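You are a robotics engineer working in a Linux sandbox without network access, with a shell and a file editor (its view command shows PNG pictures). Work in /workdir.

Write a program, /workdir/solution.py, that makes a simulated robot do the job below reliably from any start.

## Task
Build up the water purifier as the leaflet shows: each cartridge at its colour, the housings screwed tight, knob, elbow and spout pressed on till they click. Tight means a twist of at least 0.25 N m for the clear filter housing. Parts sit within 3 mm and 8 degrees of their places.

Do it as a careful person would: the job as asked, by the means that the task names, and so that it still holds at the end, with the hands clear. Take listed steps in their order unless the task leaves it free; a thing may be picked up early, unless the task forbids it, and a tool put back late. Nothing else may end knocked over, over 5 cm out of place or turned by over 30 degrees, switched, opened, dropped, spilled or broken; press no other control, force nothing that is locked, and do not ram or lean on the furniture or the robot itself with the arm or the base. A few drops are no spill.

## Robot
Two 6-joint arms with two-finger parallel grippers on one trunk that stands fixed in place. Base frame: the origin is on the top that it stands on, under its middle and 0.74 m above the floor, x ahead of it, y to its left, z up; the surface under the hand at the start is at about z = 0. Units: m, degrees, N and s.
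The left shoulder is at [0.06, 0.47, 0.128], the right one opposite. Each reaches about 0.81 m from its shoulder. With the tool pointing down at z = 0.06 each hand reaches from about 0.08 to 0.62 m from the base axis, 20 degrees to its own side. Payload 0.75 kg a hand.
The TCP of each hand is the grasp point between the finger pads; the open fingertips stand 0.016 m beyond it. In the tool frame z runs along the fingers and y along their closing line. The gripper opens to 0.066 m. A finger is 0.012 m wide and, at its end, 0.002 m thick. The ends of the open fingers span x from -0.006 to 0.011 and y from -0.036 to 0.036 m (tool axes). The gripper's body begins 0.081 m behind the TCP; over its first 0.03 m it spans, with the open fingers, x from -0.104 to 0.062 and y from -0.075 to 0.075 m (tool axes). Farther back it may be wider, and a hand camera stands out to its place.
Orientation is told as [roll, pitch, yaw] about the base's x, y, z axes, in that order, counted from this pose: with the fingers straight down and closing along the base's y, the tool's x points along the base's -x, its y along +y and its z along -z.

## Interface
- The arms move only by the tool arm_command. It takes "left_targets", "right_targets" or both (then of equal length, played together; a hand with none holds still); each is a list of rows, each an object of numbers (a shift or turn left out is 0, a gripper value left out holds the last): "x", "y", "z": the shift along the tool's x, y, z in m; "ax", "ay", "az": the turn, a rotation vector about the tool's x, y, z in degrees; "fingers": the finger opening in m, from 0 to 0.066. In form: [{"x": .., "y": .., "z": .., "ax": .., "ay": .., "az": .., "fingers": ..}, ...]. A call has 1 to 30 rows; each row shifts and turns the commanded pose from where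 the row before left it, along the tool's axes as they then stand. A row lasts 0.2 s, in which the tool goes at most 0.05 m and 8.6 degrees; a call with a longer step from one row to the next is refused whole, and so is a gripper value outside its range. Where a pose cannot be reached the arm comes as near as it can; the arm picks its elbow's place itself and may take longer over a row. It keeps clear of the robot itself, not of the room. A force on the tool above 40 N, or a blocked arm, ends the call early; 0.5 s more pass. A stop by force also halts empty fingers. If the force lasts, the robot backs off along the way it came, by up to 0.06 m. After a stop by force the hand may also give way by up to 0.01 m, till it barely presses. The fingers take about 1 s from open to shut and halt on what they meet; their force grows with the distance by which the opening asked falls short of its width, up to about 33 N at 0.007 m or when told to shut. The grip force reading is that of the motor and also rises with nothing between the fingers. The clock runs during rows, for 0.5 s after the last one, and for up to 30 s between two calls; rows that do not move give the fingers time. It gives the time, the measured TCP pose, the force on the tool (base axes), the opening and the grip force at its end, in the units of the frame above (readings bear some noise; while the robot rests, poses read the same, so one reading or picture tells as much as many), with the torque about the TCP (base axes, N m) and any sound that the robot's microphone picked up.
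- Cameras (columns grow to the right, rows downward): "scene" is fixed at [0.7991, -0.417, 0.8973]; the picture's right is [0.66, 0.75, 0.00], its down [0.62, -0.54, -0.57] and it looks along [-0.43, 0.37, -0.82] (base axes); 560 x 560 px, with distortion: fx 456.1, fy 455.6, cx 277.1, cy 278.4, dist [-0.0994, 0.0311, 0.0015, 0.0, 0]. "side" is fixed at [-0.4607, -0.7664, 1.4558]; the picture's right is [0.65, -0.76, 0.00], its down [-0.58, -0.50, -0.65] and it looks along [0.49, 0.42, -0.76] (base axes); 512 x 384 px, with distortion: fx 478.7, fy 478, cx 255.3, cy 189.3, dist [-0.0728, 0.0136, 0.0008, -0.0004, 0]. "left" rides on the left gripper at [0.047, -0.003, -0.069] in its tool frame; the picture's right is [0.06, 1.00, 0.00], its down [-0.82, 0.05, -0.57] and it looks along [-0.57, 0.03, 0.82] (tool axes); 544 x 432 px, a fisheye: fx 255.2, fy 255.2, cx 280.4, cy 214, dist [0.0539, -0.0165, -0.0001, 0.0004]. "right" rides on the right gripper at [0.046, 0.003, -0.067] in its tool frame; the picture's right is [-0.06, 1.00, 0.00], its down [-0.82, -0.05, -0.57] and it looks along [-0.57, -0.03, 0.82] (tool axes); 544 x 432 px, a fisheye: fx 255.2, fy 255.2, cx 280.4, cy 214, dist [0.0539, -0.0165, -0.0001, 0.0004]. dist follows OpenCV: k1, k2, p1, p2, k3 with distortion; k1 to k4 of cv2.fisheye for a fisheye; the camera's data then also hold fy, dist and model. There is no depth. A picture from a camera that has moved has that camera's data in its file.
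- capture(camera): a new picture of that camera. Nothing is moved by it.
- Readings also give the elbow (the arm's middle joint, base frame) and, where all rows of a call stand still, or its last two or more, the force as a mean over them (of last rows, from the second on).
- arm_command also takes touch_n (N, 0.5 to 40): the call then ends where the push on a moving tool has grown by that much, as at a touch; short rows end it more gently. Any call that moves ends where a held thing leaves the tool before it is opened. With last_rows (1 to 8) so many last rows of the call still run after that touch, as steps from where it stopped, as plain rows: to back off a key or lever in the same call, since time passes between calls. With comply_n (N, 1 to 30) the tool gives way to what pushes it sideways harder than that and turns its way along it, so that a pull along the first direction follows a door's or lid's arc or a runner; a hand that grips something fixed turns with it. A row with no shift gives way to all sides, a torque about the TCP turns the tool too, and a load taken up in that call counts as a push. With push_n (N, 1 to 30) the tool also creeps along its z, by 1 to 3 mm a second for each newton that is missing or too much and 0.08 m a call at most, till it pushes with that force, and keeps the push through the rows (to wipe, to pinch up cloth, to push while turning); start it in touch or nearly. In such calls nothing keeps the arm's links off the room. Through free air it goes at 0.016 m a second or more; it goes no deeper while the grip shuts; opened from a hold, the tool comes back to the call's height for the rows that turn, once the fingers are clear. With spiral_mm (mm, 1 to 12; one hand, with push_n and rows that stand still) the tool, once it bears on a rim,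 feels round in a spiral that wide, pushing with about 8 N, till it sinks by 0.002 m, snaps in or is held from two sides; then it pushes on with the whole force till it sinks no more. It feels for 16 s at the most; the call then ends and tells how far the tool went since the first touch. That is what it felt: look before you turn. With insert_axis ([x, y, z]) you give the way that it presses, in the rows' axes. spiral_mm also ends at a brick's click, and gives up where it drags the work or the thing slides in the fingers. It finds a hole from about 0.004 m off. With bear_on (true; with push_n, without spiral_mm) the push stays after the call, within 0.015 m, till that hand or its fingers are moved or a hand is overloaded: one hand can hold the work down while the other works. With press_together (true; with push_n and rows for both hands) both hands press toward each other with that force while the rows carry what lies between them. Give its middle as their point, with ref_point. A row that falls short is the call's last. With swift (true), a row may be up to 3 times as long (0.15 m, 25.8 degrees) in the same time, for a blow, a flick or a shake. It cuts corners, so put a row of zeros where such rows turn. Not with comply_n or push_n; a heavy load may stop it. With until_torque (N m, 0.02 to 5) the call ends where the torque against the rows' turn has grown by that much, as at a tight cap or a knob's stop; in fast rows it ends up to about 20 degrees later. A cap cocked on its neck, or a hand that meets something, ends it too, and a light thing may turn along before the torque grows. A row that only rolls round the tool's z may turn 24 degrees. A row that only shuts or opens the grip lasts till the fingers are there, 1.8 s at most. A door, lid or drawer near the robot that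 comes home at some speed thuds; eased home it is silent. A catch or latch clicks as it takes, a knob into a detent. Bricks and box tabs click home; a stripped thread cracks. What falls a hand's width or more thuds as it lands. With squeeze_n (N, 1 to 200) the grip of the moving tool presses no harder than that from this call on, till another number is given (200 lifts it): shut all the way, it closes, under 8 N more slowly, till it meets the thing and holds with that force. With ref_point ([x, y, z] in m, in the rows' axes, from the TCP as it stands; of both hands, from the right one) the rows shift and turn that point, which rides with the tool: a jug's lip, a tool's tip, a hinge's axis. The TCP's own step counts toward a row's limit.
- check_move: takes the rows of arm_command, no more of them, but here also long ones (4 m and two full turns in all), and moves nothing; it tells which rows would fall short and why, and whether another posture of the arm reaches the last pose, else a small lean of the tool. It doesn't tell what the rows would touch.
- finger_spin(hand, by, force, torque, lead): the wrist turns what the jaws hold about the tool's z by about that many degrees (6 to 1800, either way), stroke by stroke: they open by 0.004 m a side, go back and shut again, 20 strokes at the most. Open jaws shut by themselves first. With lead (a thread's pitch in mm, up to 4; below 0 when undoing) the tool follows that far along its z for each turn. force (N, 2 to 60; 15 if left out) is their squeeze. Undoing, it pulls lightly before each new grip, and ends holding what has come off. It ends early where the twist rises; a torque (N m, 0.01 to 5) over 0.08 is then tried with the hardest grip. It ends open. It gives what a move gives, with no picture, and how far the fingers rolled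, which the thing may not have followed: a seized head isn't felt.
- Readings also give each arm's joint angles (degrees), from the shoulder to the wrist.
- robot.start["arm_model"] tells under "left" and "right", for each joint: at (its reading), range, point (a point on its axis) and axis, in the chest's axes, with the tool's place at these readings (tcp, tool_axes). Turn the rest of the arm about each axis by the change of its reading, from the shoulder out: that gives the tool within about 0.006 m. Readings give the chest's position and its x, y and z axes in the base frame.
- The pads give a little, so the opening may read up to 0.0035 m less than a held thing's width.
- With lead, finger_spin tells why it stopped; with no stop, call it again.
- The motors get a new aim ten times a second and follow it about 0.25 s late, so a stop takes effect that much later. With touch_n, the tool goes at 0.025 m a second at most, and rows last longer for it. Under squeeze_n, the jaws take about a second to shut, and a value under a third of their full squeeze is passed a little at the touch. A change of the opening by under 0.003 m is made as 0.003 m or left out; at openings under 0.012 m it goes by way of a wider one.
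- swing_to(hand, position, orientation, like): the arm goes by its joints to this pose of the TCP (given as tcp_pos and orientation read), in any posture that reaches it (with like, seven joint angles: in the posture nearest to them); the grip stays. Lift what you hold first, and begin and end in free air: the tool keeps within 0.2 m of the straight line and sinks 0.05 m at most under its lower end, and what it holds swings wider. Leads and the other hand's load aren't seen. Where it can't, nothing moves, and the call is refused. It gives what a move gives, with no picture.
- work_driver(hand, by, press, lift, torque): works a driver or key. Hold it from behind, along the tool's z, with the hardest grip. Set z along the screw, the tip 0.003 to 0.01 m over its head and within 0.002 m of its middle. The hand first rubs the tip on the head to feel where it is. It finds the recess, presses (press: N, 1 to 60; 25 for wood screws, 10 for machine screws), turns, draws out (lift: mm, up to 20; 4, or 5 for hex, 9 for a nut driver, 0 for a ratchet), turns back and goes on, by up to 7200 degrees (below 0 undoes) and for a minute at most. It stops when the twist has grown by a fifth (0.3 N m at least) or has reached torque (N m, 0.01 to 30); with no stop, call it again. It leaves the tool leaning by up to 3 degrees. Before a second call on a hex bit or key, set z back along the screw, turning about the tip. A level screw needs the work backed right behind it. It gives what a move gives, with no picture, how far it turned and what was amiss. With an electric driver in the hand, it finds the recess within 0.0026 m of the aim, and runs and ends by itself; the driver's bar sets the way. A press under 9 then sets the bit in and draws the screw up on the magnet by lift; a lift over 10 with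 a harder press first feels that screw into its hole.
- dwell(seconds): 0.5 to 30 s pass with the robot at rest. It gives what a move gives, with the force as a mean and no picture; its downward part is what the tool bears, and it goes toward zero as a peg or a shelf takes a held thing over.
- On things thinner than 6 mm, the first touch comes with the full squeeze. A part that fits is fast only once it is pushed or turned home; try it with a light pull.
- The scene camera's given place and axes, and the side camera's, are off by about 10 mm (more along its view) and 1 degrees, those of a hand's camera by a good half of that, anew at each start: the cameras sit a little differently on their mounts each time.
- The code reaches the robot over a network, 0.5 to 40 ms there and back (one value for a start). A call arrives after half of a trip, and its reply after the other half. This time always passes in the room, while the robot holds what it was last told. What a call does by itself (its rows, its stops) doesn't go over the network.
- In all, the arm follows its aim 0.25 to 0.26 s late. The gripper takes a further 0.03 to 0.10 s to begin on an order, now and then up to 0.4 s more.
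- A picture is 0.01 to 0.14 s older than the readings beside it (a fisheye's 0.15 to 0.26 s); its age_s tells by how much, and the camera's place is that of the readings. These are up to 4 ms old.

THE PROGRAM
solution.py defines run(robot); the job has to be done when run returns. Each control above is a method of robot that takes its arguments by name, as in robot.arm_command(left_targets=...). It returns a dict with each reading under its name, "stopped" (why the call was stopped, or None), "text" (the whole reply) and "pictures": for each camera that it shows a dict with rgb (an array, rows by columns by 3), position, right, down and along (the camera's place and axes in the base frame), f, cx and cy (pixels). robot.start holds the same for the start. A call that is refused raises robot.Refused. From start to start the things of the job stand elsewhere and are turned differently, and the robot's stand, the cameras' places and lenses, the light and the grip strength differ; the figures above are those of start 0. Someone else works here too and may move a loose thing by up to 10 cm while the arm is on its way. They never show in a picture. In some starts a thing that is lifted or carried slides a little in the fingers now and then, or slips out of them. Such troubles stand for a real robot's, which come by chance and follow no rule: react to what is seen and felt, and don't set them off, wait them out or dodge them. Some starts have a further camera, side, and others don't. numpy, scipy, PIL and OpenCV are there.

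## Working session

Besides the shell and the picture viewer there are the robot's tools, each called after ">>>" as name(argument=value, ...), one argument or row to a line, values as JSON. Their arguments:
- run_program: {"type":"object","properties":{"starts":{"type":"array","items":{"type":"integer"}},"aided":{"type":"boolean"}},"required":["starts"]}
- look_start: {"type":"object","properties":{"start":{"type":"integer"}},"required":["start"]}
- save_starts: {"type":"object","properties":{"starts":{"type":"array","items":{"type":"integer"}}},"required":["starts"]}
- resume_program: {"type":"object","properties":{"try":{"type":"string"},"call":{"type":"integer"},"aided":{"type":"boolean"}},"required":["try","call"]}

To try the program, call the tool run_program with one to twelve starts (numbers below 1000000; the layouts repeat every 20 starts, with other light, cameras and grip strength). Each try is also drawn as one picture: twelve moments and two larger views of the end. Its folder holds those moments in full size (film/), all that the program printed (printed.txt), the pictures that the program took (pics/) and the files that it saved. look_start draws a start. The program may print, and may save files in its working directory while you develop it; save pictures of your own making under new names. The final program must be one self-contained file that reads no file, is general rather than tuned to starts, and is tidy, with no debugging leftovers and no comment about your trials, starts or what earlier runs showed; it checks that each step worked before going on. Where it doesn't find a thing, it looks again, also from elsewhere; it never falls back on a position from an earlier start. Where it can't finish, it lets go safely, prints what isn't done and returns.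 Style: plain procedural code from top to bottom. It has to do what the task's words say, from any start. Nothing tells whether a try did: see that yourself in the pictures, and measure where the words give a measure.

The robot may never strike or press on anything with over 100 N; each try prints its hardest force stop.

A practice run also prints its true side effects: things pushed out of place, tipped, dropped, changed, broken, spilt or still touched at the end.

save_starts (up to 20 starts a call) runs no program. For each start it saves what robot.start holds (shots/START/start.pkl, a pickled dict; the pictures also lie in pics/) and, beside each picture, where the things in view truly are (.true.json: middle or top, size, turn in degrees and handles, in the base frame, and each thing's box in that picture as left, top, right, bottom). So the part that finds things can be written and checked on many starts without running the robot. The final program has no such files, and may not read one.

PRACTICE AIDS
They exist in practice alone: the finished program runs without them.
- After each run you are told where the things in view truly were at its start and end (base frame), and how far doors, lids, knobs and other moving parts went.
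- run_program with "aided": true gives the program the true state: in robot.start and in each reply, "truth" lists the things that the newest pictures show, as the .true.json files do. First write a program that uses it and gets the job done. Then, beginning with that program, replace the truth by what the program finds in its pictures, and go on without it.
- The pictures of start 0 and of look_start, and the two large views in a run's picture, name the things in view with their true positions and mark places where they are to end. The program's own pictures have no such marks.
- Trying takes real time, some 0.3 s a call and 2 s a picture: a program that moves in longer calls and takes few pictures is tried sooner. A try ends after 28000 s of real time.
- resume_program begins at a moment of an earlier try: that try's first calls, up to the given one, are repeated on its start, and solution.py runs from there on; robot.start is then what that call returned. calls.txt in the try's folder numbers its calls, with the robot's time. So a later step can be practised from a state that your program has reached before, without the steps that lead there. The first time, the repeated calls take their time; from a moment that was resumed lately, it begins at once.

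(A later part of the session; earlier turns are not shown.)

```bash
cd /workdir && cat src/g_base.py; cat src/dev1.py
```

```text
# ---------------------------------------------------------------- bringing the base within reach

def refit_base(view, others=None):
    """Fits the base anew to this view. Where little of it shows, it is taken to stand where it stood."""
    found = fit("base", world["base"], [view], [0.002, 0.002, 0.001, 0.3, 0.3, 1], (8, 5, 3, 2, 2), others)
    if found["share"] < 0.55 and found["shown"] < 70:
        return {"pose": world["base"], "support": 0}
    if found["share"] < 0.55:
        guess = slid_into_place(view, "base", world["base"], 40)
        found = fit("base", guess, [view], [0.005, 0.005, 0.001, 0.3, 0.3, 3], (10, 8, 5, 3, 2, 2), others)
    if found["share"] < 0.55:
        raise Trouble("the base is not where it was")
    if found["support"] > 80 or base_apart(world["base"], found["pose"]) > 0.0025:
        world["base"] = levelled(found["pose"])
    return found


def seek_base():
    """Looks where the base should be, and over the whole table if it is not there."""
    hand, middle = nearest_hand(world["base"][:3, 3]), carry(world["base"], [0, 0, 0.04])
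    give_way_to(hand)
    postures = viewpoints(hand, middle, 0.25, 0.35, CRUISE + 0.01)
    costs = [length(q - joints(hand)) / 100 - 3 * unit(pose_at(hand, q)[:3, 3] - middle)[2] for q in postures]
    travel(hand, pose_at(hand, postures[np.argmin(costs)]))
    try:
        refit_base(look(hand))
    except Trouble:
        world["base"] = find_base_anywhere()[0]


def find_base_anywhere():
    views = []
    for number in range(len(ROUNDS)):
        views += survey(number)
        world.setdefault("white", {hand: colour_cast([view for view in views if view["hand"] == hand]) for hand in HANDS})
        found = find_base(views)
        if found is not None:
            return found, views
    raise Trouble("the base is not to be found")


def choose_places():
    """Where the base has room to turn, and where both hands can work on it, its front toward the parts that go there."""
    sheet = world["sheet"]
    cells = np.dstack([sheet["cells"], np.zeros(sheet["cells"].shape[:2])])[::2, ::2].reshape(-1, 3)
    own = np.all(np.abs(carry(invert(world["base"]), cells)) < SLAB + 0.012, 1)
    taken = cells[(layer(sheet, "wood", 0)[1][::2, ::2].ravel() < 0.5) & ~own & (np.abs(cells[:, 1]) < 0.28)]
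    fronts = [centre_of(thing)[1] for thing in world["things"] if thing["kind"] in ("housing", "knob", "elbow", "spout")]
    front, back, facing = ("left", "right", 180) if sum(fronts) > 0 else ("right", "left", 0)

    def awkwardness(pose):
        bosses, ports = carry(pose, [(*at, 0) for at in BOSSES])[:, :2], carry(pose, [(*at, 0) for at in (INLET, OUTLET)])[:, :2]
        from_front, from_back = (length(bosses - SHOULDER[hand][:2]) for hand in (front, back))
        beyond = [np.minimum(from_front, from_back).max() - 0.53, 2 * (0.165 - length(bosses).min()), (from_front.max() - 0.57) / 2,
                  (from_back.max() - 0.56) / 2, (length(ports - SHOULDER[front][:2]).max() - 0.53) / 2]
        covered = np.sum(np.all(np.abs(carry(invert(pose), taken)) < SLAB + 0.008, 1))
        return 100 * np.maximum(beyond, 0).sum() + covered / 80 + abs(pose[1, 0]) + abs(pose[1, 3])

    work = min((flat_pose(x, y, facing + yaw) for x in np.arange(0.23, 0.305, 0.01) for y in np.arange(-0.1, 0.105, 0.01)
                for yaw in range(-15, 16, 5)), key=awkwardness)
    turning = min((np.array([x, y, 0]) for x in np.arange(0.22, 0.345, 0.01) for y in np.arange(-0.1, 0.105, 0.005)),
                  key=lambda spot: np.sum(length(taken - spot) < length(SLAB[:2]) + 0.004) / 500 + length(spot - work[:3, 3]))
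    return turning, work


def base_apart(pose, other):
    """About how far the end bosses are from one pose of the base to another."""
    return length(pose[:2, 3] - other[:2, 3]) + 0.09 * np.radians(abs(wrap(bearing(pose[:, 0]) - bearing(other[:, 0]))))


def base_path(turning, work):
    corners = [world["base"], work]
    if angle_between(world["base"][:3, 0], work[:3, 0]) > 25:
        corners[1:1] = frame(turning, world["base"][:3, :3]), frame(turning, work[:3, :3])
    return [corners[0]] + [blend(a, b, share) for a, b in zip(corners, corners[1:])
                           for share in np.linspace(0, 1, int(base_apart(a, b) / 0.02) + 2)[1:]]


def boss_holds(hand, path):
    """Ways to hold a boss, each with how many poses of the path the arm can follow and what that costs."""
    group, found = obstacles(), []
    for boss, closing, grasp in itertools.product(BOSSES, range(0, 360, 15), fan((0, 0, 0.0385), 0.0466, (15, 30, 45), depth=0.012)):
        hold, costs, roll = flat_pose(*boss, closing) @ grasp["pose"], [], None
        for pose in path:
            cost = posture_cost(hand, pose @ hold, 0.025 if costs else 0.07)
            q = joints_for(hand, pose @ hold)
            if cost > 2.2 or (costs and abs(q[5] - roll) > 90) or clearance(carry(pose @ hold, HAND_BODY), group) < 0.015:
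                break
            costs, roll = costs + [cost], q[5]
        if len(costs) > 1:
            found.append({"hold": hold, "boss": boss, "count": len(costs), "cost": np.mean(costs) + grasp["cost"] + 2 * (boss[0] == 0)})
    return found


def plan_drag(path):
    """A hold for each hand, and the part of the path along which they can take the base."""
    pairs = [pair for pair in itertools.product(*(boss_holds(hand, path) for hand in HANDS)) if pair[0]["boss"] != pair[1]["boss"]]
    for pair in sorted(pairs, key=lambda pair: sum(way["cost"] for way in pair) - 0.5 * min(way["count"] for way in pair)):
        left, right = (carry(way["hold"], HAND_BODY[::3]) for way in pair)
        count = min(way["count"] for way in pair)
        uncrossed = all(carry(pose, left.mean(0))[1] > carry(pose, right.mean(0))[1] for pose in path[:count])
        if uncrossed and length(left[:, None] - right).min() > 0.035:
            return {hand: way["hold"] for hand, way in zip(HANDS, pair)}, path[1:count]
    raise Trouble("the hands cannot take hold of the base")


def drag(holding, path):
    """Both hands take a boss, bear part of the base's weight and slide it along the path."""
    grip(WIDE_OPEN, *HANDS)
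    for hand in HANDS:
        above = shifted(world["base"] @ holding[hand], 0.07 * UP)
        aside = shifted(above, 0.08 * unit(SHOULDER[hand] * [1, 1, 0] - above[:3, 3] * [1, 1, 0]) + 0.06 * UP)
        travel(hand, aside if easy_joints(hand, aside) is not None else above)
    glide({hand: shifted(world["base"] @ holding[hand], 0.06 * UP) for hand in HANDS})
    refit_base(look(HANDS[0]))
    glide({hand: shifted(world["base"] @ holding[hand], 0.025 * UP) for hand in HANDS})
    glide({hand: world["base"] @ holding[hand] for hand in HANDS}, 0.01)
    for hand in HANDS:
        settle(hand, world["base"] @ holding[hand], tolerance=0.002, tries=2)
    grip(0, *HANDS)
    held = {hand: invert(world["base"]) @ tool(hand) for hand in HANDS}
    try:
        if any(abs(finger_gap(hand) - 0.0455) > 0.004 for hand in HANDS):
            raise Trouble("a hand has missed its boss")
        play({hand: [joints_for(hand, shifted(tool(hand), 0.02 * UP))] for hand in HANDS}, 0.005)
        for _ in range(2 * len(path) + 3):
            while len(path) > 1 and base_apart(world["base"], path[0]) < 0.028:
                path = path[1:]
            missing = base_apart(world["base"], path[0])
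            if missing < 0.006:
                break
            step = blend(world["base"], path[0], min(1, 0.04 / missing)) @ invert(world["base"])
            goals = {hand: step @ frame(tool(hand)[:3, 3], (world["base"] @ held[hand])[:3, :3]) for hand in HANDS}
            play({hand: [joints_near(hand, goals[hand], joints(hand)) + world["aim"][hand] - joints(hand)] for hand in HANDS}, 0.012)
            (left, right), (left_now, right_now) = (held[hand][:3, 3] for hand in HANDS), (tool(hand)[:3, 3] for hand in HANDS)
            axes = about_z(bearing(left_now - right_now) - bearing(left - right))
            world["base"] = levelled(frame((left_now + right_now - axes @ (left + right)) / 2, axes))
    finally:
        relax(*HANDS)
        grip(WIDE_OPEN, *HANDS)
        glide({hand: shifted(tool(hand), 0.05 * UP) for hand in HANDS})
        glide({hand: shifted(tool(hand), 0.07 * unit(SHOULDER[hand] * [1, 1, 0] - tool(hand)[:3, 3] * [1, 1, 0]) + 0.04 * UP)
               for hand in HANDS})


def bring_base():
    turning, work = choose_places()
    for _ in range(7):
        if length(world["base"][:2, 3] - work[:2, 3]) < 0.011 and angle_between(world["base"][:3, 0], work[:3, 0]) < 5:
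            return
        try:
            drag(*plan_drag(base_path(turning, work)))
        except Trouble as trouble:
            print("moving the base:", trouble)
        seek_base()

# ======== development only ========
import pickle, time, traceback, builtins, base64, zlib
np.set_printoptions(suppress=True,linewidth=220,precision=1)
OUT=open('out.txt','w'); DEV={'truth':None,'n':0}; SHOTS=[]
def now(): return world['reply'].get('time_s',0)
def say(*a): builtins.print(f'{now():6.1f}',*a,file=OUT,flush=True)
def print(*a): builtins.print(*a); say('PRINT',*a)
NAME={'base':'base','black':'black filter','holder':'#'}
def truth(kind,near=None):
    T=[t for t in DEV['truth'] or [] if NAME.get(kind,kind) in t['name']]
    if T and near is not None: return min(T,key=lambda t:length(np.array(t['centre'])-near))
    return T[0] if T else None
def tbase():
    b=truth('base')
    if b: DEV['base']=flat_pose(*b['centre'][:2],b['yaw'])
    return DEV.get('base')
def tilt(p): return np.degrees(np.arccos(np.clip(p[2,2],-1,1)))
def cmp(kind,pose):
    c=carry(pose,middle_of(kind)); s=f'{kind} {c*1e3} y{bearing(pose[:,0]):.0f} t{tilt(pose):.0f}'
    B=tbase()
    if B is not None:
        g=world['base'][:3,3]-B[:3,3]; t=truth(kind,c-g)
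        if t: s+=f" | err {(c-g-t['centre'])*1e3} y{t['yaw']} t{t['tilt']}"
    return s
def onb(kind,pose):
    c=carry(pose,middle_of(kind)); s=f'onbase {carry(invert(world["base"]),c)*1e3} t{tilt(pose):.1f}'; B=tbase()
    if B is not None:
        t=truth(kind,c)
        if t: s+=f" | true {carry(invert(B),t['centre'])*1e3} y{wrap(t['yaw']-bearing(B[:,0])):.0f} t{t['tilt']} z{t['foot_top_z']}"
    return s
def force(h): r=world['reply']; return f"F{r[h+'_contact_force']} T{r[h+'_wrist_torque']} g{r[h+'_finger_gap']}"
def after(name,fn):
    old=globals()[name]
    def new(*a,**k):
        r=old(*a,**k)
        try: fn(r,*a,**k)
        except Exception: say('LOGERR',name,traceback.format_exc()[-300:])
        return r
    globals()[name]=new
def before(name,fn):
    old=globals()[name]
    def new(*a,**k):
        fn(*a,**k); return old(*a,**k)
    globals()[name]=new
def _call(r,name,**k):
    DEV['n']+=1
    if r.get('truth'): DEV['truth']=r['truth']
    if r['stopped'] or r.get('heard'): say('  !',name,(r['stopped'] or '')[:110],r.get('heard') or '')
    if 'spiral_mm' in k: say('  spiral',r['text'][-260:].replace('\n',' '))
    if 'short' in r['text'] or 'reach' in r['text']: say('  text',[l for l in r['text'].split('\n') if 'short' in l or 'reach' in l][0][:200])
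after('call',_call)
def _look(v,h):
    v['id']=len(SHOTS); SHOTS.append(dict(hand=h,joints=v['joints'],gap=finger_gap(h),time=now(),pic={k:x for k,x in v['lens'].items() if k!='rgb'},truth=DEV['truth'],
       state=pickle.dumps({k:world.get(k) for k in('calibration','mount','white','base','things','fitted','held','leaflet','wanted','decoys','begun')})))
after('look',_look)
FITS=[]
def _fit(r,kind,*a,**k): FITS.append((kind,round(r['share'],2),r['support']))
after('fit',_fit)
def bcmp():
    B=tbase(); b=world['base']
    return f"base {b[:2,3]*1e3} {bearing(b[:,0]):.1f}"+(f" | true {B[:2,3]*1e3} {bearing(B[:,0]):.0f}" if B is not None else '')
after('calibrate',lambda s:say('calibrated',len(world['sightings']),f'rms {np.sqrt(np.mean(s.fun[34:]**2)):.2f}',bcmp()))
after('search',lambda r,v:say('search',f'#{v[0]["id"]}',*[f"{t['kind'][:4]}{t['rank']}:{t['merit']:.2f}@{centre_of(t)[:2]*1e3//1}" for t in world['things']]))
after('choose_places',lambda r:say('places',r[0]*1e3,r[1][:2,3]*1e3,round(bearing(r[1][:,0]))))
after('plan_drag',lambda r,p:say('drag plan',len(r[1]),len(p)-1))
after('drag',lambda r,*a:say('dragged',bcmp()))
after('seek_base',lambda r:say('seek',bcmp()))
after('read_labels',lambda r,v:say('labels',r))
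after('examine',lambda r,t:say(' examine',f'#{len(SHOTS)-2}',r,cmp(t['kind'],t['pose']),f"share {t.get('share',0):.2f}",t.get('racked') or '',FITS[-5:] if not r else ''))
after('plan',lambda l,t,g:say(' plan',l['hand'],f"cost {l['cost']:.1f} final {l['final']} tilts",*[round(180-tilt(l[k]@l['grasp']['pose'])) for k in('before','after')],'point',l['grasp']['point']*1e3))
after('pick',lambda r,t,l:say(' picked',f'#{len(SHOTS)-1}',FITS[-1],cmp(t['kind'],load_of(l['hand'])['pose']),'g',finger_gap(l['hand'])))
def _rl0(h,v,b): DEV['ih']=world['held'][h]['in_hand'].copy()
def _rl(r,h,v,bb):
    l=load_of(h); a,b=DEV['ih'],world['held'][h]['in_hand']; m=middle_of(l['kind'])
    say('  load',f'#{v["id"]}',[f[1:] for f in FITS[-7 if bb else -3:] if f[0]==l['kind']][-1 if l['kind']=='ring' else 0:],'d',(carry(b,m)-carry(a,m))*1e3,spin_of(b[:3,:3]@a[:3,:3].T))
before('refit_load',_rl0); after('refit_load',_rl)
def _rb0(v,o=None): DEV['b0']=world['base'].copy()
before('refit_base',_rb0)
after('refit_base',lambda r,v,o=None:say('  base',f'#{v["id"]}',FITS[-1][1:],FITS[-1][1] and round(FITS[-1][2]/FITS[-1][1]),'d',(r['pose'][:3,3]-DEV['b0'][:3,3])*1e3,f"{wrap(bearing(r['pose'][:,0])-bearing(DEV['b0'][:,0])):.1f}"))
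def lcmp(h): l=load_of(h); return onb(l['kind'],l['pose'])
after('line_up',lambda g,l,a=0:say(' lined up',lcmp(l['hand'])))
after('feel_down',lambda r,h,g,w:say('  felt',f'{r*1e3:.1f} wanted {w*1e3:.1f}',(carry(tool(h),foot_of(h))-carry(g,foot_of(h)))[:2]*1e3,force(h)) if r>=w else None)
after('note_clutter',lambda r,s,t:say('  holders',[(centre_of(t)*1e3).round().tolist() for t in world['things'] if t['kind']=='holder']) if t['kind'] in SNAPS else None)
after('lower',lambda g,l:say(' lowered',lcmp(l['hand']),force(l['hand'])))
after('bear_down',lambda r,h,g,p,f:say('  bear',f,(carry(tool(h),p)-carry(g,p))*1e3,force(h),(truth(world['begun'],carry(g,p)) or {}).get('foot_top_z')))
after('release',lambda t,h:say(' released',onb(t['kind'],t['pose'])))
def _cmd(r,rows,**k):
    for h,R in rows.items():
        if set(R[0])<={'az','z'} and R[0] and (len(R)==1 or r['stopped']): say('  twist',f'{joints(h)[5]:.1f} z{tool(h)[2,3]*1e3:.1f}',force(h),(truth('housing',tool(h)[:3,3]) or {}).get('foot_top_z'))
after('command',_cmd)
after('screw_tight',lambda h,t,s:say(' screwed',onb('housing',world['base']@s),bcmp()))
after('thread_holds',lambda r,h:say('  thread',r,f'z{tool(h)[2,3]*1e3:.1f}',force(h),(truth('housing',tool(h)[:3,3]) or {}).get('foot_top_z')))
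after('twist',lambda r,h,k:say('  stroke',r,k,f'{joints(h)[5]:.1f} z{tool(h)[2,3]*1e3:.1f}',force(h),(truth('housing',tool(h)[:3,3]) or {}).get('foot_top_z')))
after('push_home',lambda h,t,s:say(' pushed',onb(t['kind'],world['base']@s)))
ATTEMPTS=5
after('sits_in',lambda r,k,p,s,h:say('  sits',r,(carry(invert(s)@p,middle_of(k))-middle_of(k))*1e3,spin_of((invert(s)@p)[:3,:3]) if k not in ROUND else round(tilt(p))) if length(p[:3,3]-s[:3,3])<0.03 else None)
after('confirm',lambda r,h,t,s,*a:say(' CONFIRMED' if not a else ' placed',FITS[-1],onb(t['kind'],t['pose'])))
def snapshot(tag):
    w={k:v for k,v in world.items() if k not in('robot','reply','sheet')}
    if 'sheet' in world:
        s=world['sheet']; w['sheet']=dict(cells=s['cells'].astype(np.float32),views=[],rays={0:[],1:[]},layers={k:tuple(np.round(x,1) for x in layer(s,k[0],k[1]*CELL)) for k in(('plain',1),('wood',0))}); drop_maps(s['views'])
    open(f'w_{now():.1f}.pkz','wb').write(zlib.compress(pickle.dumps((w,DEV.get('colours'),DEV.get('step',0)))))
def _build(name,kind,seat):
    say('=====',name,f'cpu {time.process_time():.0f} calls {DEV["n"]} pics {len(SHOTS)}'); snapshot(name); DEV['step']=DEV.get('step',0)+1
    if DEV['step']>LAST_STEP: raise Trouble('dev stop')
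before('build_on',_build)
after('prepare',lambda c:DEV.update(colours=c))
real_run=run
def run(robot):
    global begin,prepare,steps
    DEV['truth']=robot.start.get('truth'); key=f"{robot.start['time_s']:.1f}"
    if key in SAVED:
        w,colours,step=pickle.loads(zlib.decompress(base64.b85decode(SAVED[key]))); DEV.update(colours=colours,step=step); all_steps=steps
        begin=lambda robot:world.update({'clutter':np.zeros((0,3)),**w},robot=robot,reply=robot.start); prepare=lambda:colours; steps=lambda c:all_steps(c)[step:]
    try: real_run(robot)
    except Exception: say(traceback.format_exc()); raise
    finally:
        say('END',f'cpu {time.process_time():.0f} calls {DEV["n"]} pics {len(SHOTS)}'); pickle.dump(SHOTS,open('shots.pkl','wb'))
```

```bash
cd /workdir && cat src/h_job.py
```

```text
# ---------------------------------------------------------------- picking up and putting down

SPOTS = np.vstack([np.zeros(3), circle(0.0022, 7)[[0, 3, 1, 4, 2, 5]], circle(0.0038, 6, 30, 330)])

# How freely these things are fitted to a picture while they are held, and how far off (pixels) their edges are sought.
LEEWAY = {"ring": ([0.002, 0.001, 0.002, 5, 5, 3], (13, 8, 5, 3, 2)), "spout": ([0.0004, 0.0005, 0.001, 0.7, 1.2, 1], (4, 3, 2))}


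def pick(thing, leg):
    hand, grasp, kind = leg["hand"], leg["grasp"], thing["kind"]
    give_way_to(hand)
    grip(opening_for(grasp), hand)
    hover = max(0.035, extent(thing)[1] - carry(leg["before"], grasp["point"])[2] + 0.025)
    travel(hand, shifted(leg["before"] @ grasp["pose"], hover * UP))
    found = fit(kind, leg["before"], [look(hand)], [0.002, 0.002, 0.0007, 1, 1, 2], (6, 4, 2, 2), all_but(thing))
    if found["share"] < 0.55 * thing["share"]:
        raise Trouble("it is no longer where it was seen")
    goal = found["pose"] @ grasp["pose"]
    glide({hand: shifted(goal, (hover - 0.012) * UP)})
    settle(hand, shifted(goal, (hover - 0.012) * UP), tolerance=0.0015, tries=2)
    world["bumps"].append(carry(goal, finger_points(round(finger_gap(hand), 3))[:36]))
    glide({hand: goal}, 0.008)
    if tool(hand)[2, 3] - goal[2, 3] < 0.007:
        settle(hand, goal, tolerance=0.001, tries=3)
    if tool(hand)[2, 3] - goal[2, 3] > 0.003:
        raise Trouble("something is in the fingers' way")
    if kind == "ring" and not thing["racked"]:
        glide({hand: shifted(goal, -0.003 * UP)})
    in_hand = invert(tool(hand)) @ found["pose"]
    grip(0, hand)
    closing, point = in_hand[:3, :3] @ grasp["pose"][:3, 1], carry(in_hand, grasp["point"])
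    squaring = unit(np.cross(closing, [0, 1, 0])) * angle_between(closing, np.array([0, 1, 0]))
    world["held"][hand] = {"kind": kind, "grasp": grasp, "resting": True, "failures": thing.get("failures", 0),
                           "in_hand": nudged(in_hand, np.array([0, -point[1], 0, *squaring]), point)}
    forget(thing)
    check_hold(hand)
    world["bumps"].pop()
    rise(hand, 0.03)
    world["held"][hand]["resting"] = False
    world["heard"].clear()


def still_held(hand):
    width = world["held"][hand]["grasp"]["width"]
    return -min(0.0045, 0.55 * width) < finger_gap(hand) - width < 0.0025


def check_hold(hand):
    if not still_held(hand):
        raise Trouble("it is not between the fingers as it should be")


def load_of(hand):
    load = world["held"][hand]
    return {"kind": load["kind"], "pose": tool(hand) @ load["in_hand"], "merit": 1.0, "failures": load["failures"]}


def refit_load(hand, view, bumped):
    """Sees how the held thing sits in the fingers now. It may have slid down, or swivelled where it was bumped."""
    load, pose, others = load_of(hand), tool(hand), all_but(None)
    kind, grasped = load["kind"], carry(load["pose"], world["held"][hand]["grasp"]["point"])
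    spread, reaches = LEEWAY.get(kind, ([0.002, 0.0007, 0.002, 1, 3, 1], (13, 8, 5, 3, 2)))
    changes = [np.array([0, 0, -slide, 0, 0, 0]) for slide in ([0] if kind == "ring" else [0, 0.005, 0.01])]
    changes += [np.array([0, 0, 0, *swivel * pose[:3, 1]]) for swivel in (-5, 5, -10, 10) if bumped]
    found = [fit(kind, nudged(load["pose"], change, grasped), [view], spread, reaches, others, pose[:3, :3]) for change in changes]
    doubt = np.minimum(np.arange(len(found)), 1) * (0.15 if kind == "spout" and not bumped else 0.07)
    best = found[int(np.argmax([result["support"] / (result["shown"] + 3) for result in found] - doubt))]
    if best["share"] > 0.5 and best["support"] > 9:
        world["held"][hand]["in_hand"] = invert(pose) @ best["pose"]


def foot_of(hand):
    """The held thing's origin, in the tool's frame."""
    return world["held"][hand]["in_hand"][:3, 3]


def line_up(leg, bumped=False):
    """Brings the held thing to just above its place, as the best view of the base shows that. Gives the tool's goal."""
    hand, load, place = leg["hand"], world["held"][leg["hand"]], leg["after"]
    sightings = []
    travel(hand, shifted(place @ invert(load["in_hand"]), (leg["entry"] + 0.022) * UP))
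    for number in range(4):
        view = look(hand)
        check_hold(hand)
        refit_load(hand, view, bumped and number == 0)
        if "seat" in leg:
            sightings.append(refit_base(view, solids_of([load_of(hand)])))
            place = max(reversed(sightings), key=lambda found: min(found["support"], 60))["pose"] @ leg["seat"]
        goal = place @ invert(load["in_hand"])
        above = shifted(goal, (leg["entry"] + 0.005) * UP)
        missing = length(carry(above, foot_of(hand)) - carry(tool(hand), foot_of(hand)))
        if missing > 0.003:
            glide({hand: above}, 0.008)
        settle(hand, above, foot_of(hand))
        if missing < 0.003 or "seat" not in leg:
            break
    return goal


def height_over(hand, goal):
    return (carry(tool(hand), foot_of(hand)) - carry(goal, foot_of(hand)))[2]


def sinks_to(hand, goal, height, pace=0.004):
    """Lowers the held thing to this height over its goal. Tells whether it came along."""
    glide({hand: shifted(goal, height * UP)}, pace)
    check_hold(hand)
    return height_over(hand, goal) < height + 0.0055


def feel_down(hand, goal, wanted):
    """Lowers the held thing in short steps, till it is under the wanted height or meets something. Gives its height."""
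    height = height_over(hand, goal)
    for step in range(12):
        settle(hand, shifted(goal, (height - 0.0035) * UP), foot_of(hand), tries=1)
        before, height = height, height_over(hand, goal)
        if height < wanted or (step and before - height < 0.001):
            break
    return height


def find_opening(hand, goal, entry, count):
    """Feels for the opening at several spots around the goal. Gives the goal under the spot where the thing went in, or None."""
    rim = entry + 0.002
    for aside in SPOTS[:count]:
        aim = shifted(goal, about_z(bearing(goal[:, 1]) - 90) @ aside)
        settle(hand, shifted(aim, (rim + 0.003) * UP), foot_of(hand), 0.0005)
        height = feel_down(hand, aim, entry - 0.0065)
        check_hold(hand)
        if height < entry - 0.0065:
            return aim
        rim = max(height, entry - 0.002)
        settle(hand, shifted(tool(hand), (rim + 0.004 - height) * UP), foot_of(hand), 0.001, 2)
    return None


def lower(leg):
    """Lowers the held thing into its place. Gives the tool's goal."""
    hand, entry = leg["hand"], leg["entry"]
    for number, count in enumerate((7, len(SPOTS), len(SPOTS))):
        goal = line_up(leg, number > 0)
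        way_in = find_opening(hand, goal, entry, count) if entry > 0.012 else goal
        if way_in is not None and entry > 0.03:
            if sinks_to(hand, way_in, 0.007, 0.012):
                settle(hand, shifted(goal, 0.007 * UP), foot_of(hand))
            way_in = goal if height_over(hand, goal) < 0.0125 else None
        if way_in is not None and sinks_to(hand, way_in, -0.001):
            world["held"][hand]["resting"] = True
            return way_in
        glide({hand: shifted(goal, (entry + 0.022) * UP)}, 0.008)
    raise Trouble("it does not go into its place")


def release(hand):
    """Opens the fingers and lifts them clear. Gives the thing as it should now lie."""
    thing, opening = load_of(hand), max(opening_for(world["held"][hand]["grasp"]) - 0.003, finger_gap(hand) + 0.007)
    del world["held"][hand]
    world["things"].append(thing)
    relax(hand)
    grip(opening, hand)
    rise(hand, max(0.03, extent(thing)[1] + 0.015 - carry(tool(hand), hand_points(hand))[:, 2].min()))
    return thing


def put_aside(hand):
    """Sets the held thing down on a bare spot, tilted as it is."""
    load, group = load_of(hand), obstacles()
    foot = np.append(centre_of(load)[:2], min(extent(load)[0], carry(tool(hand), hand_points(hand))[:, 2].min()))
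    goals = [pose @ shifted(tool(hand), -foot) for spot in free_spots(group) for pose in turns_of(frame(spot + 0.002 * UP))]
    cost, number = easiest(hand, goals, finger_gap(hand) + 0.012, 0.03, group)
    if not np.isfinite(cost):
        raise Trouble("there is no room to put it down")
    travel(hand, shifted(goals[number], 0.03 * UP))
    glide({hand: goals[number]}, 0.006)


def let_go(hand):
    """Leaves the hand empty and clear, whatever state it is in."""
    load = world["held"].get(hand)
    with contextlib.suppress(Trouble):
        if load and not load["resting"] and still_held(hand):
            rise(hand, 0.02)
            put_aside(hand)
    with contextlib.suppress(Trouble):
        if load:
            dropped = not load["resting"] and not still_held(hand)
            thing = release(hand)
            if dropped:
                thing["pose"] = shifted(thing["pose"], (floor_under(centre_of(thing)) - extent(thing)[0]) * UP)
        else:
            relax(hand)
            if world["reply"][hand + "_finger_force"] > 10 and finger_gap(hand) > 0.002:
                grip(finger_gap(hand) + 0.012, hand)
            rise(hand, 0.04)


def fetch(thing, seats, entry):
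    """Picks a thing up, so held that it can go to one of the seats; on the way it may be put down and taken anew."""
    for _ in range(4):
        thing["failures"] = thing.get("failures", 0) + 1
        leg = plan(thing, {"poses": [world["base"] @ seat for seat in seats], "entry": entry, "on_base": True})
        pick(thing, leg)
        if leg["final"]:
            return leg
        lower(leg)
        release(leg["hand"]).update(failures=thing["failures"] - 1, merit=2.0)
        thing = locate(thing["kind"])
    raise Trouble("it cannot be taken the right way round")


# ---------------------------------------------------------------- fitting the parts

PITCH, THREAD, TIGHT = 0.003, 0.010, 0.42    # of a housing: pitch and length of its thread, and the twist at which it is left
STROKE, RUN_DOWN = 300, 750                  # degrees: one turn of the wrist, and how far a housing is turned fast
SNAPS = ("knob", "elbow", "spout")
LANDMARKS = (("housing", "blue"), ("knob", "black"))    # fitted parts that help to see where the base is
PUSHES, PUSHING_GAP = (7, 13, 18, 24, 30, 35), 0.006

# How far over its seat a part comes to rest before it is pressed or screwed home, how long its way in is,
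# and how many of the pushes it gets while it is held.
OFFERS = {"ring": (0, 0.018, 0), "stopper": (0.0055, 0.004, 2), "housing": (THREAD, 0.097, 1), "knob": (0.001, 0.013, 1),
          "elbow": (0.001, 0.013, 4), "spout": (0.001, 0.013, len(PUSHES)), **dict.fromkeys(CARTRIDGES, (0, 0.0135, 0))}


def set_ring(ring, seat):
    """The ring is offered aslant, hooked behind the boss, drawn toward the fingers and let fall."""
    wall = np.array([0, -RING_RADIUS, 0])
    offer = frame(wall + [0, 0.003, BOSS_TOP + 0.0055 - seat[2, 3]], spin([-10, 0, 0])) @ frame(-wall)
    leg = fetch(ring, [pose @ offer for pose in turns_of(seat)], OFFERS["ring"][1])
    hand, goal = leg["hand"], line_up(leg)
    glide({hand: goal}, 0.004)
    settle(hand, goal, foot_of(hand), tries=2)
    world["held"][hand]["resting"] = True
    glide({hand: shifted(goal, -0.005 * leg["after"][:3, 1] * [1, 1, 0])}, 0.002)
    return hand, release(hand)


def clicked():
    return any(word in sound for sound in world["heard"] for word in ("snap", "click"))


def press(hand, goal, point, forces, enough):
    """Pushes down ever harder and steers against a drift aside, till it clicks or that is enough."""
    aim = goal
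    for force in forces:
        bear_down(hand, aim, point, force)
        off = carry(tool(hand), point) - carry(goal, point)
        aim = shifted(aim, -0.6 * off * [1, 1, 0])
        if clicked() or enough(force, off[2]):
            return


def set_part(thing, seat):
    """Sets a part into its place and presses it as far as the fingers' hold is good for."""
    kind = thing["kind"]
    height, entry, pushes = OFFERS[kind]
    offer = shifted(seat, height * UP)
    leg = fetch(thing, turns_of(offer) if kind in ROUND else [offer], entry)
    hand, goal = leg["hand"], lower(leg)
    press(hand, goal, foot_of(hand), PUSHES[:pushes], lambda force, height: kind == "elbow" and height < -0.003)
    thing = release(hand)
    thing["turned"] = 0
    return hand, thing


def push_home(thing, seat):
    """Pushes on a part's top with the fingertips, as upright as may be."""
    kind, tips = thing["kind"], np.array([0.004, 0, FINGERTIP])
    top = carry(world["base"] @ seat, [0, 0, 2 * middle_of(kind)[2]])
    hand, options = nearest_hand(top), []
    for tilt in (0, 10, 20, 30):
        poses = [frame(top - axes @ tips, axes) for roll in range(-150, 151, 15) for axes in [leaning(hand, top, tilt, roll)]]
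        cost, number = easiest(hand, poses, PUSHING_GAP, 0.03, obstacles(thing))
        options.append((cost + tilt / 20, poses[number]))
    cost, goal = min(options, key=lambda option: option[0])
    if not np.isfinite(cost):
        raise Trouble("no hand reaches it from above")
    give_way_to(hand)
    grip(PUSHING_GAP, hand)
    travel(hand, shifted(goal, 0.02 * UP))
    glide({hand: shifted(goal, 0.01 * UP)})
    settle(hand, shifted(goal, 0.01 * UP), tips, 0.001, 3)
    glide({hand: goal}, 0.004)
    press(hand, goal, tips, PUSHES, lambda force, height: height < (0.0015 if kind == "stopper" and force > 20 else -0.007))
    relax(hand)
    rise(hand, 0.035)
    return hand


def twist(hand, rate):
    """One stroke of the wrist that follows the thread. Tells whether the housing is tight."""
    for _ in range(STROKE // (25 * rate)):
        if command({hand: [{"az": rate, "z": 1.2 * PITCH * rate / 360}] * 25}, until_torque=0.3)["stopped"]:
            return any(command({hand: [{"az": 1.0}]})[hand + "_wrist_torque"][2] > TIGHT for _ in range(14))
    return False


def thread_holds(hand):
    """Pulls lightly at the gripped housing. If it comes along, it is set onto its thread anew."""
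    pose = tool(hand)
    bear_down(hand, pose, np.zeros(3), -9)
    if tool(hand)[2, 3] - pose[2, 3] < 0.003:
        return True
    glide({hand: shifted(pose, 0.016 * UP)}, 0.004)
    settle(hand, shifted(pose, 0.016 * UP))
    glide({hand: shifted(pose, 0.004 * UP)}, 0.004)
    bear_down(hand, pose, np.zeros(3), PUSHES[0])
    return False


def screw_tight(housing, seat):
    """Turns a housing down from above, stroke by stroke, slowly toward the end, till the wrist feels it tight."""
    hand, engaged = nearest_hand(centre_of(housing)), False
    housing.setdefault("turned", RUN_DOWN)
    give_way_to(hand)
    grip(WIDE_OPEN, hand)
    for stroke in range(9):
        point = carry(world["base"] @ seat, [0, 0, 0.096 + max(0, THREAD - PITCH * housing["turned"] / 360)])
        if stroke == 0:
            travel(hand, frame(point + 0.042 * UP, leaning(hand, point, 0, STROKE / 2)))
            axis = (refit_base(look(hand), solids_of([housing]))["pose"] @ seat)[:2, 3]
        start = frame([*axis, point[2]], leaning(hand, point, 0, STROKE / 2))
        if stroke == 0:
            settle(hand, shifted(start, 0.04 * UP), tolerance=0.0015, tries=2)
            glide({hand: start}, 0.008)
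        else:
            swing(hand, joints_for(hand, start))
        settle(hand, start, tolerance=0.001, tries=3)
        grip(0, hand)
        if abs(finger_gap(hand) - 0.055) > 0.004:
            raise Trouble("the fingers have missed the housing")
        first = joints(hand)[5]
        tight = twist(hand, 6 if housing["turned"] < RUN_DOWN else 2)
        housing["turned"] += wrap(joints(hand)[5] - first - STROKE / 2) + STROKE / 2
        swing(hand, joints(hand))
        engaged = engaged or thread_holds(hand)
        housing["turned"] *= engaged
        relax(hand)
        grip(WIDE_OPEN, hand)
        if tight and engaged:
            rise(hand, 0.05)
            return hand
    raise Trouble("the housing does not get tight")


def sits_in(kind, pose, seat, higher):
    """Whether a part sits in its seat. One that may rest higher, not yet home, may lean more but must face the right way."""
    off = invert(seat) @ pose
    shift = carry(off, middle_of(kind)) - middle_of(kind)
    lean, turn = angle_between(off[:3, 2], UP), 0 if kind in ROUND else abs(bearing(off[:, 0]))
    if higher:
        return length(shift - np.clip(shift[2], 0, higher) * UP) < 0.0045 and lean < 11 and turn < 5
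    return length(shift) < 0.003 and np.hypot(lean, turn) < 7.5


def confirm(hand, thing, seat, higher=0.0):
    """Looks whether a part sits in its seat: first from where the hand is, in doubt from two more sides."""
    kind, view = thing["kind"], look(hand)
    thing["pose"] = shifted(world["base"] @ seat, higher * UP)
    place = refit_base(view, solids_of([thing]))["pose"] @ seat
    found = max((fit(kind, place @ flat_pose(0, 0, yaw, higher), [view], [0.002, 0.002, 0.003, 3, 3, 5], (8, 5, 3, 2), all_but(thing))
                 for yaw in ([0] if kind in ROUND else [0, -7, 7])), key=lambda result: result["support"])
    if found["share"] > LEAST_SHARE.get(kind, 0.6) and sits_in(kind, found["pose"], place, higher):
        return
    if not (examine(thing) and sits_in(kind, thing["pose"], world["base"] @ seat, higher)):
        raise Trouble("it does not sit right")


def build_on(name, kind, seat):
    """Fits one part. Where a try goes wrong, the next goes on from how things lie then."""
    world.update(begun=kind, searches=0, heard=[], bumps=[])
    for _ in range(ATTEMPTS):
        try:
            thing = locate(kind)
            hand = nearest_hand(centre_of(thing))
            home = kind in SNAPS and clicked()
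            if (kind == "spout" and not home) or not sits_in(kind, thing["pose"], world["base"] @ seat, OFFERS[kind][0] * (not home)):
                hand, thing = (set_ring if kind == "ring" else set_part)(thing, seat)
                if kind in ("knob", "elbow") and not clicked():
                    confirm(hand, thing, seat, OFFERS[kind][0])
            if kind in ("stopper", "knob", "elbow") and not clicked():
                hand = push_home(thing, seat)
            if kind == "housing":
                hand = screw_tight(thing, seat)
            if kind in SNAPS and not clicked():
                raise Trouble("it did not click")
            confirm(hand, thing, seat)
            forget(thing)
            world["wanted"][kind] -= 1
            world["fitted"] += [(*carry(seat, ends), radius, tint if (kind, tint) in LANDMARKS else None)
                                for *ends, radius, tint in (FLAT_RING if kind == "ring" else SHAPES[kind])]
            return
        except Trouble as trouble:
            print(f"{name}: {trouble}")
            for hand in HANDS:
                if np.abs(joints(hand) - parking(hand)).max() > 3:
                    let_go(hand)
            with contextlib.suppress(Trouble):
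                seek_base()
    raise Trouble("it could not be fitted")


# ---------------------------------------------------------------- the job

ATTEMPTS = 7


def steps(colours):
    """The leaflet's steps: name, kind of part and its seat on the base."""
    def on_bosses(name, kinds, height):
        return [(f"{name} {number + 1}", kind, frame([*boss, height])) for number, (kind, boss) in enumerate(zip(kinds, BOSSES))]

    return (on_bosses("sealing ring", ["ring"] * 3, 0.0322) + on_bosses("cartridge", colours, 0.0445)
            + on_bosses("stopper", ["stopper"] * 3, 0.1213) + on_bosses("housing", ["housing"] * 3, 0.034)
            + [("knob", "knob", frame([*STEM, 0.034])), ("elbow", "elbow", frame([*INLET, PLUG_SEAT])),
               ("spout", "spout", frame([*OUTLET, PLUG_SEAT]))])


def begin(robot):
    world.clear()
    world.update(robot=robot, reply=robot.start, calibration={hand: np.zeros(len(CALIBRATION_SPREAD)) for hand in HANDS},
                 heard=[], held={}, things=[], fitted=[], decoys=[], sightings=[], stands=[], begun=None,
                 clutter=np.zeros((0, 3)), bumps=[],
                 base=flat_pose(0.35, 0, 0), leaflet=(0.5, 0),
                 wanted={**dict.fromkeys(POSTURES, 1), "ring": 3, "stopper": 3, "housing": 3})
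    world["mount"] = {hand: mount_of(hand, robot.start["pictures"][hand]) for hand in HANDS}
    world["aim"] = {hand: joints(hand) for hand in HANDS}
    for hand in sorted(HANDS, key=lambda hand: -abs(tool(hand)[1, 3])):
        swing(hand, aloft(hand, joints(hand), CRUISE + 0.03))
        swing(hand, parking(hand))


def prepare():
    """Finds the base, calibrates the arms on it, brings it within reach and finds the parts. Gives the labels' colours."""
    for _ in range(3):
        try:
            world["base"], views = find_base_anywhere()
            world["leaflet"] = find_leaflet(views)
            calibrate_on_base(10)
            world["leaflet"] = find_leaflet(views)
            search(views)
            bring_base()
            views = calibrate_on_base(4) + survey(0)
            search(views[8:])
            colours = read_labels(views)
            if colours:
                return colours
        except Trouble as trouble:
            print("getting ready:", trouble)
    raise Trouble("the base could not be set up")


def run(robot):
    to_do = steps(CARTRIDGES)
    try:
        begin(robot)
        to_do = steps(prepare())
        while to_do:
            build_on(*to_do[0])
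            to_do.pop(0)
    except Trouble as trouble:
        print("Stopped:", trouble)
    for hand in HANDS:
        with contextlib.suppress(Trouble):
            park(hand)
    print("Not done: " + ", ".join(name for name, _, _ in to_do) if to_do else "The purifier is built up.")
```

```bash
cd /workdir && cat dev.py | head -80; cat t46.py; cat t52.py; cat build.py; cat res.sh; tail -40 runs/035_start70/out.txt
```

```text
exec(open('off.py').read())
import os
_C={}
def shots(run):
    if run not in _C:
        S=pickle.load(open(run+'/shots.pkl','rb'))
        P=sorted([f for f in os.listdir(run+'/pics') if f.endswith('.png') and f.split('_')[1][:-4] in HANDS and int(f.split('_')[0])>0],key=lambda f:int(f.split('_')[0]))
        if len(P)!=len(S): print('pics',len(P),'shots',len(S)); P=P[-len(S):]
        _C[run]=S,P
    return _C[run]
def shot(run,i,state=True):
    S,P=shots(run); s=S[i]
    if state: world.update(pickle.loads(s['state'])); world.setdefault('aim',{}); world.setdefault('clutter',np.zeros((0,3))); world.setdefault('bumps',[])
    p=dict(s['pic']); p['rgb']=cv2.imread(run+'/pics/'+P[i])[...,::-1].copy()
    return dict(hand=s['hand'],joints=s['joints'],lens=p,maps={},field=open_field(s['hand'],p,s['gap']),truth=s['truth'],gap=s['gap'],id=i,time=s['time'])
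def toolof(v): return pose_at(v['hand'],v['joints']+world['calibration'][v['hand']][OFFSETS])
def label(img,t): cv2.putText(img,str(t),(3,14),0,0.5,(0,255,255),1); return img
NAME={'base':'base','black':'black filter','holder':'#'}
def tru(v,kind,near):
    T=[t for t in v['truth'] or [] if NAME.get(kind,kind) in t['name']]
    return min(T,key=lambda t:length(np.array(t['centre'])-near)) if T else None
def show(v,kind,pose,others=None,half=70,s=3):
    pts,px,nr,ti=outline(v,kind,pose,others); off,cl=find_edges(v,px,nr,ti,2)
    ok=cl&(abs(off)<1.5)
    return label(crop(v,carry(pose,middle_of(kind)),half,s,[px[ok],px[~ok]]),v['id'])
def guess(v,kind):
    h=v['hand']
    if h in world['held'] and world['held'][h]['kind']==kind: return toolof(v)@world['held'][h]['in_hand'],all_but(None),True
    t=min([t for t in world['things'] if t['kind']==kind],key=lambda t:length(centre_of(t)-toolof(v)[:3,3])); return t['pose'],all_but(t),False
def vs_truth(run,i,kind,spread=[0.003]*3+[3]*3):
    v=shot(run,i); pose,others,held=guess(v,kind); c=carry(pose,middle_of(kind))
    b=tru(v,'base',c); g=(world['base'][:3,3]-b['centre'])*[1,1,0] if b else np.zeros(3); t=tru(v,kind,c-g)
    pose=shifted(pose,t['centre']+g-c)
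    r=fit(kind,pose,[v],spread,(10,6,4,3,2),others)
    return v,r,others,(carry(r['pose'],middle_of(kind))-g-t['centre'])*1e3
def overlay(R,i,kinds=('base','load'),s=1):
    v=shot(R,i); im=big(v,s); h=v['hand']; L=None
    if h in world['held']: L={'kind':world['held'][h]['kind'],'pose':toolof(v)@world['held'][h]['in_hand']}
    items=[]
    for k in kinds:
        if k=='base': items.append(('base',world['base'],solids_of([L]) if L else None))
        elif k=='load':
            if L: items.append((L['kind'],L['pose'],all_but(None)))
        else: items+=[(k,t['pose'],all_but(t)) for t in world['things'] if t['kind']==k]
    for k,P,o in items:
        try: pts,px,nr,ti=outline(v,k,P,o)
        except Exception: continue
        if not len(px): continue
        off,cl=find_edges(v,px,nr,ti,2); ok=cl&(abs(off)<1.5); dots(im,px[ok],s,(0,255,0)); dots(im,px[~ok],s,(0,0,255))
    return label(im,f'{R[-2:]}:{i}')
def sheet_of(ims,n=3,f='m.png'):
    ims=ims+[0*ims[0]]*(-len(ims)%n); cv2.imwrite(f,np.vstack([np.hstack(ims[k:k+n]) for k in range(0,len(ims),n)]))
exec(open('dev.py').read())
import zlib
def snap(R,t):
    w,c,s=pickle.loads(zlib.decompress(open(f'{R}/w_{t}.pkz','rb').read())); return w
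def replay_examine(R,i,kind,sheet):
    global close_views
    V=[shot(R,i),shot(R,i+1,False)]; close_views=lambda *a:V; world['sheet']=sheet
    world['things']=[t for t in world['things'] if t['kind']!='holder']
    t=[t for t in world['things'] if t['kind']==kind][0]; t0=time.process_time(); r=examine(t); tt=tru(V[0],kind,centre_of(t))
    print(R[-2:],i,kind,r,(centre_of(t)*1e3).round(1),tt['centre'],round(t['share'],2),'clutter',len(world['clutter']),[((centre_of(h)*1e3).round().tolist(),round(h['share'],2),round(float(h['merit']),2)) for h in world['things'] if h['kind']=='holder'],f'{time.process_time()-t0:.1f}s')
    return t,V
if __name__=='__main__':
  ims=[]
  for R,i,kind,ts in (('runs/031_start66',150,'elbow',1334.2),('runs/031_start68',138,'knob',1213.9),('runs/031_start64',152,'elbow',1287.3),('runs/031_start61',151,'elbow',1350.4),('runs/031_start63',145,'elbow',1276.3),('runs/031_start63',152,'spout',1335.0),('runs/031_start61',144,'knob',1294.2),('runs/031_start64',185,'spout',1546.5)):
    t,V=replay_examine(R,i,kind,snap(R,ts)['sheet'])
    seat=[s for n,k,s in steps(CARTRIDGES) if k==kind][0]; o=shifted(seat,.001*UP); im=big(V[0],1)
    dots(im,project(V[0]['lens'],eye_pose(V[0]),world['clutter']),1,(0,0,255))
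    for k in range(4):
        try: leg=plan(t,dict(poses=[world['base']@s for s in (turns_of(o) if kind in ROUND else [o])],entry=.013,on_base=True))
        except Trouble as e: print('  FAIL'); break
        g=leg['before']@leg['grasp']['pose']
        print('  ',leg['hand'],round(leg['cost'],1),leg['final'],'seat' in leg,leg['grasp']['point'],leg['grasp']['width'],'cam',leg['grasp']['pose'][:3,0].round(1),(leg['after'][:3,3]*1e3).round())
        if k==0: dots(im,project(V[0]['lens'],eye_pose(V[0]),carry(g,finger_points(round(opening_for(leg['grasp']),3))[:12])),1,(0,255,0))
        if leg['final']: break
        t['pose']=leg['after']; world['clutter']=np.zeros((0,3))
    ims.append(im)
  sheet_of(ims,4)
exec(open('dev.py').read())
R='runs/035_start69'
V=[shot(R,i) for i in range(38,62)]
world.update(pickle.loads(shots(R)[0][62]['state']))
patch = np.mgrid[-0.025:0.0251:0.001, 0:1, 0.013:0.0211:0.001].reshape(3, 1, -1).T.reshape(1, -1, 3)
ims=[]
for x,_ in BOSSES:
    points=carry(world["base"], patch + [x, -SLAB[1], 0])
    for view in V:
        pixels = project(view["lens"], eye_pose(view), points)
        a=angle_between(eye_pose(view)[:3, 3] - points[0].mean(0), -world["base"][:3, 1])
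        if a<66 and in_sight(view, points[0, 0]):
            print(x,view['id'],round(a),sample(view["field"], pixels).min(),np.median(sample(balanced(view), pixels)[0], 0))
            if x==0: ims.append(label(crop(view,points[0].mean(0),100,2,[pixels[0,::20]]),view['id']))
sheet_of(ims[:8],4)
import sys,glob,base64,re
src=''.join(open(f).read() for f in sorted(glob.glob('/workdir/src/[a-z]_*.py')))
if sys.argv[1]!='final':
    saved={re.search(r'w_([\d.]+)\.pkz',f)[1]:base64.b85encode(open(f,'rb').read()).decode() for f in sys.argv[2:]}
    src+=open('/workdir/src/dev1.py').read()+f'LAST_STEP={int(sys.argv[1])}\nSAVED={saved!r}\n'
import os
if os.environ.get('EXP'): src+=open('/workdir/src/exp_head.py').read()+open(os.environ['EXP']).read()
compile(src,'s','exec'); open('/workdir/solution.py','w').write(src); print(len(src),src.count('\n'))
#!/bin/bash
# res.sh run time laststep
python3 build.py ${3:-15} runs/$1/w_$2.pkz; grep " $2 s" runs/$1/calls.txt
1156.9   sits True [0.5 0.1 0.2] 0
1156.9  placed ('knob', 0.97, 37) onbase [  0.  -44.   44.5] t0.0 | true [  0.3 -43.3  45. ] y-6 t0 z[0.035, 0.054]
1164.5   bear 7 [0.8 0.7 1.8] F[2.2, 1.9, 11.0] T[0.34, -0.06, 0.01] g0.0069 [0.035, 0.054]
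1165.6   bear 13 [1.1 0.6 1.8] F[5.1, 10.7, 18.4] T[-0.1, 0.35, -0.07] g0.0069 [0.035, 0.054]
1166.6   bear 18 [1.4 0.6 1.6] F[2.6, 6.3, 20.0] T[0.46, 0.11, -0.03] g0.0069 [0.035, 0.054]
1167.5   ! arm_command  snap
1167.5   bear 24 [1.2 0.6 0.8] F[4.4, 9.9, 26.4] T[0.15, 0.42, -0.14] g0.0062 [0.034, 0.053]
1169.8  pushed onbase [  0.  -44.   43.5] t0.0 | true [  0.3 -43.3  44. ] y-6 t0 z[0.034, 0.053]
1170.9   base #146 (0.81, 48) 59 d [-0.5  0.1 -0.9] -0.3
1170.9   sits True [ 1.2 -0.1  0.5] 1
1170.9  CONFIRMED ('knob', 1.0, 27) onbase [  0.  -44.   43.5] t0.0 | true [  0.3 -43.3  44. ] y-6 t0 z[0.034, 0.053]
1170.9 ===== elbow cpu 62 calls 813 pics 147
1179.6   holders [[335.0, -253.0, 11.0]]
1179.6  examine #147 True elbow [ 354.3 -222.3   12.2] y48 t90 | err [1.4 1.4 0.2] y49.0 t90 share 0.85  
1179.6 PRINT elbow: no hand can take it as it lies
1191.2   base #149 (0.79, 107) 135 d [-0.3  0.3 -0.8] -0.0
1191.2 seek base [247.6   2.6] -6.5 | true [250.   2.] -7
1200.5   holders [[335.0, -253.0, 11.0]]
1200.5  examine #150 True elbow [ 354.  -222.4   11.7] y47 t90 | err [ 1.4  1.1 -0.3] y49.0 t90 share 0.83  
1200.5 PRINT elbow: no hand can take it as it lies
1212.9   base #152 (0.81, 111) 137 d [-0.3 -0.2 -0.7] -0.0
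1212.9 seek base [247.3   2.4] -6.5 | true [250.   2.] -7
1222.0   holders [[335.0, -253.0, 11.0]]
1222.0  examine #153 True elbow [ 354.1 -222.4   12. ] y43 t91 | err [1.8 1.2 0. ] y49.0 t90 share 0.86  
1222.0 PRINT elbow: no hand can take it as it lies
1234.4   base #155 (0.8, 108) 135 d [-0.   0.  -0.9] 0.0
1234.4 seek base [247.3   2.4] -6.5 | true [250.   2.] -7
1243.6   holders [[335.0, -253.0, 11.0]]
1243.6  examine #156 True elbow [ 354.3 -222.2   12.4] y44 t91 | err [2.  1.4 0.4] y49.0 t90 share 0.89  
1243.6 PRINT elbow: no hand can take it as it lies
1256.0   base #158 (0.74, 102) 138 d [ 0.1 -0.1 -0.7] -0.0
1256.0 seek base [247.4   2.3] -6.5 | true [250.   2.] -7
1265.2   holders [[335.0, -253.0, 11.0]]
1265.2  examine #159 True elbow [ 354.3 -222.6   11.7] y43 t91 | err [ 1.9  1.1 -0.3] y49.0 t90 share 0.90  
1265.2 PRINT elbow: no hand can take it as it lies
1277.6   base #161 (0.78, 105) 135 d [ 0.2  0.5 -0.9] 0.1
1277.6 seek base [247.6   2.8] -6.4 | true [250.   2.] -7
1277.6 PRINT Stopped: it could not be fitted
1279.4 PRINT Not done: elbow, spout
1279.4 END cpu 85 calls 874 pics 162
```

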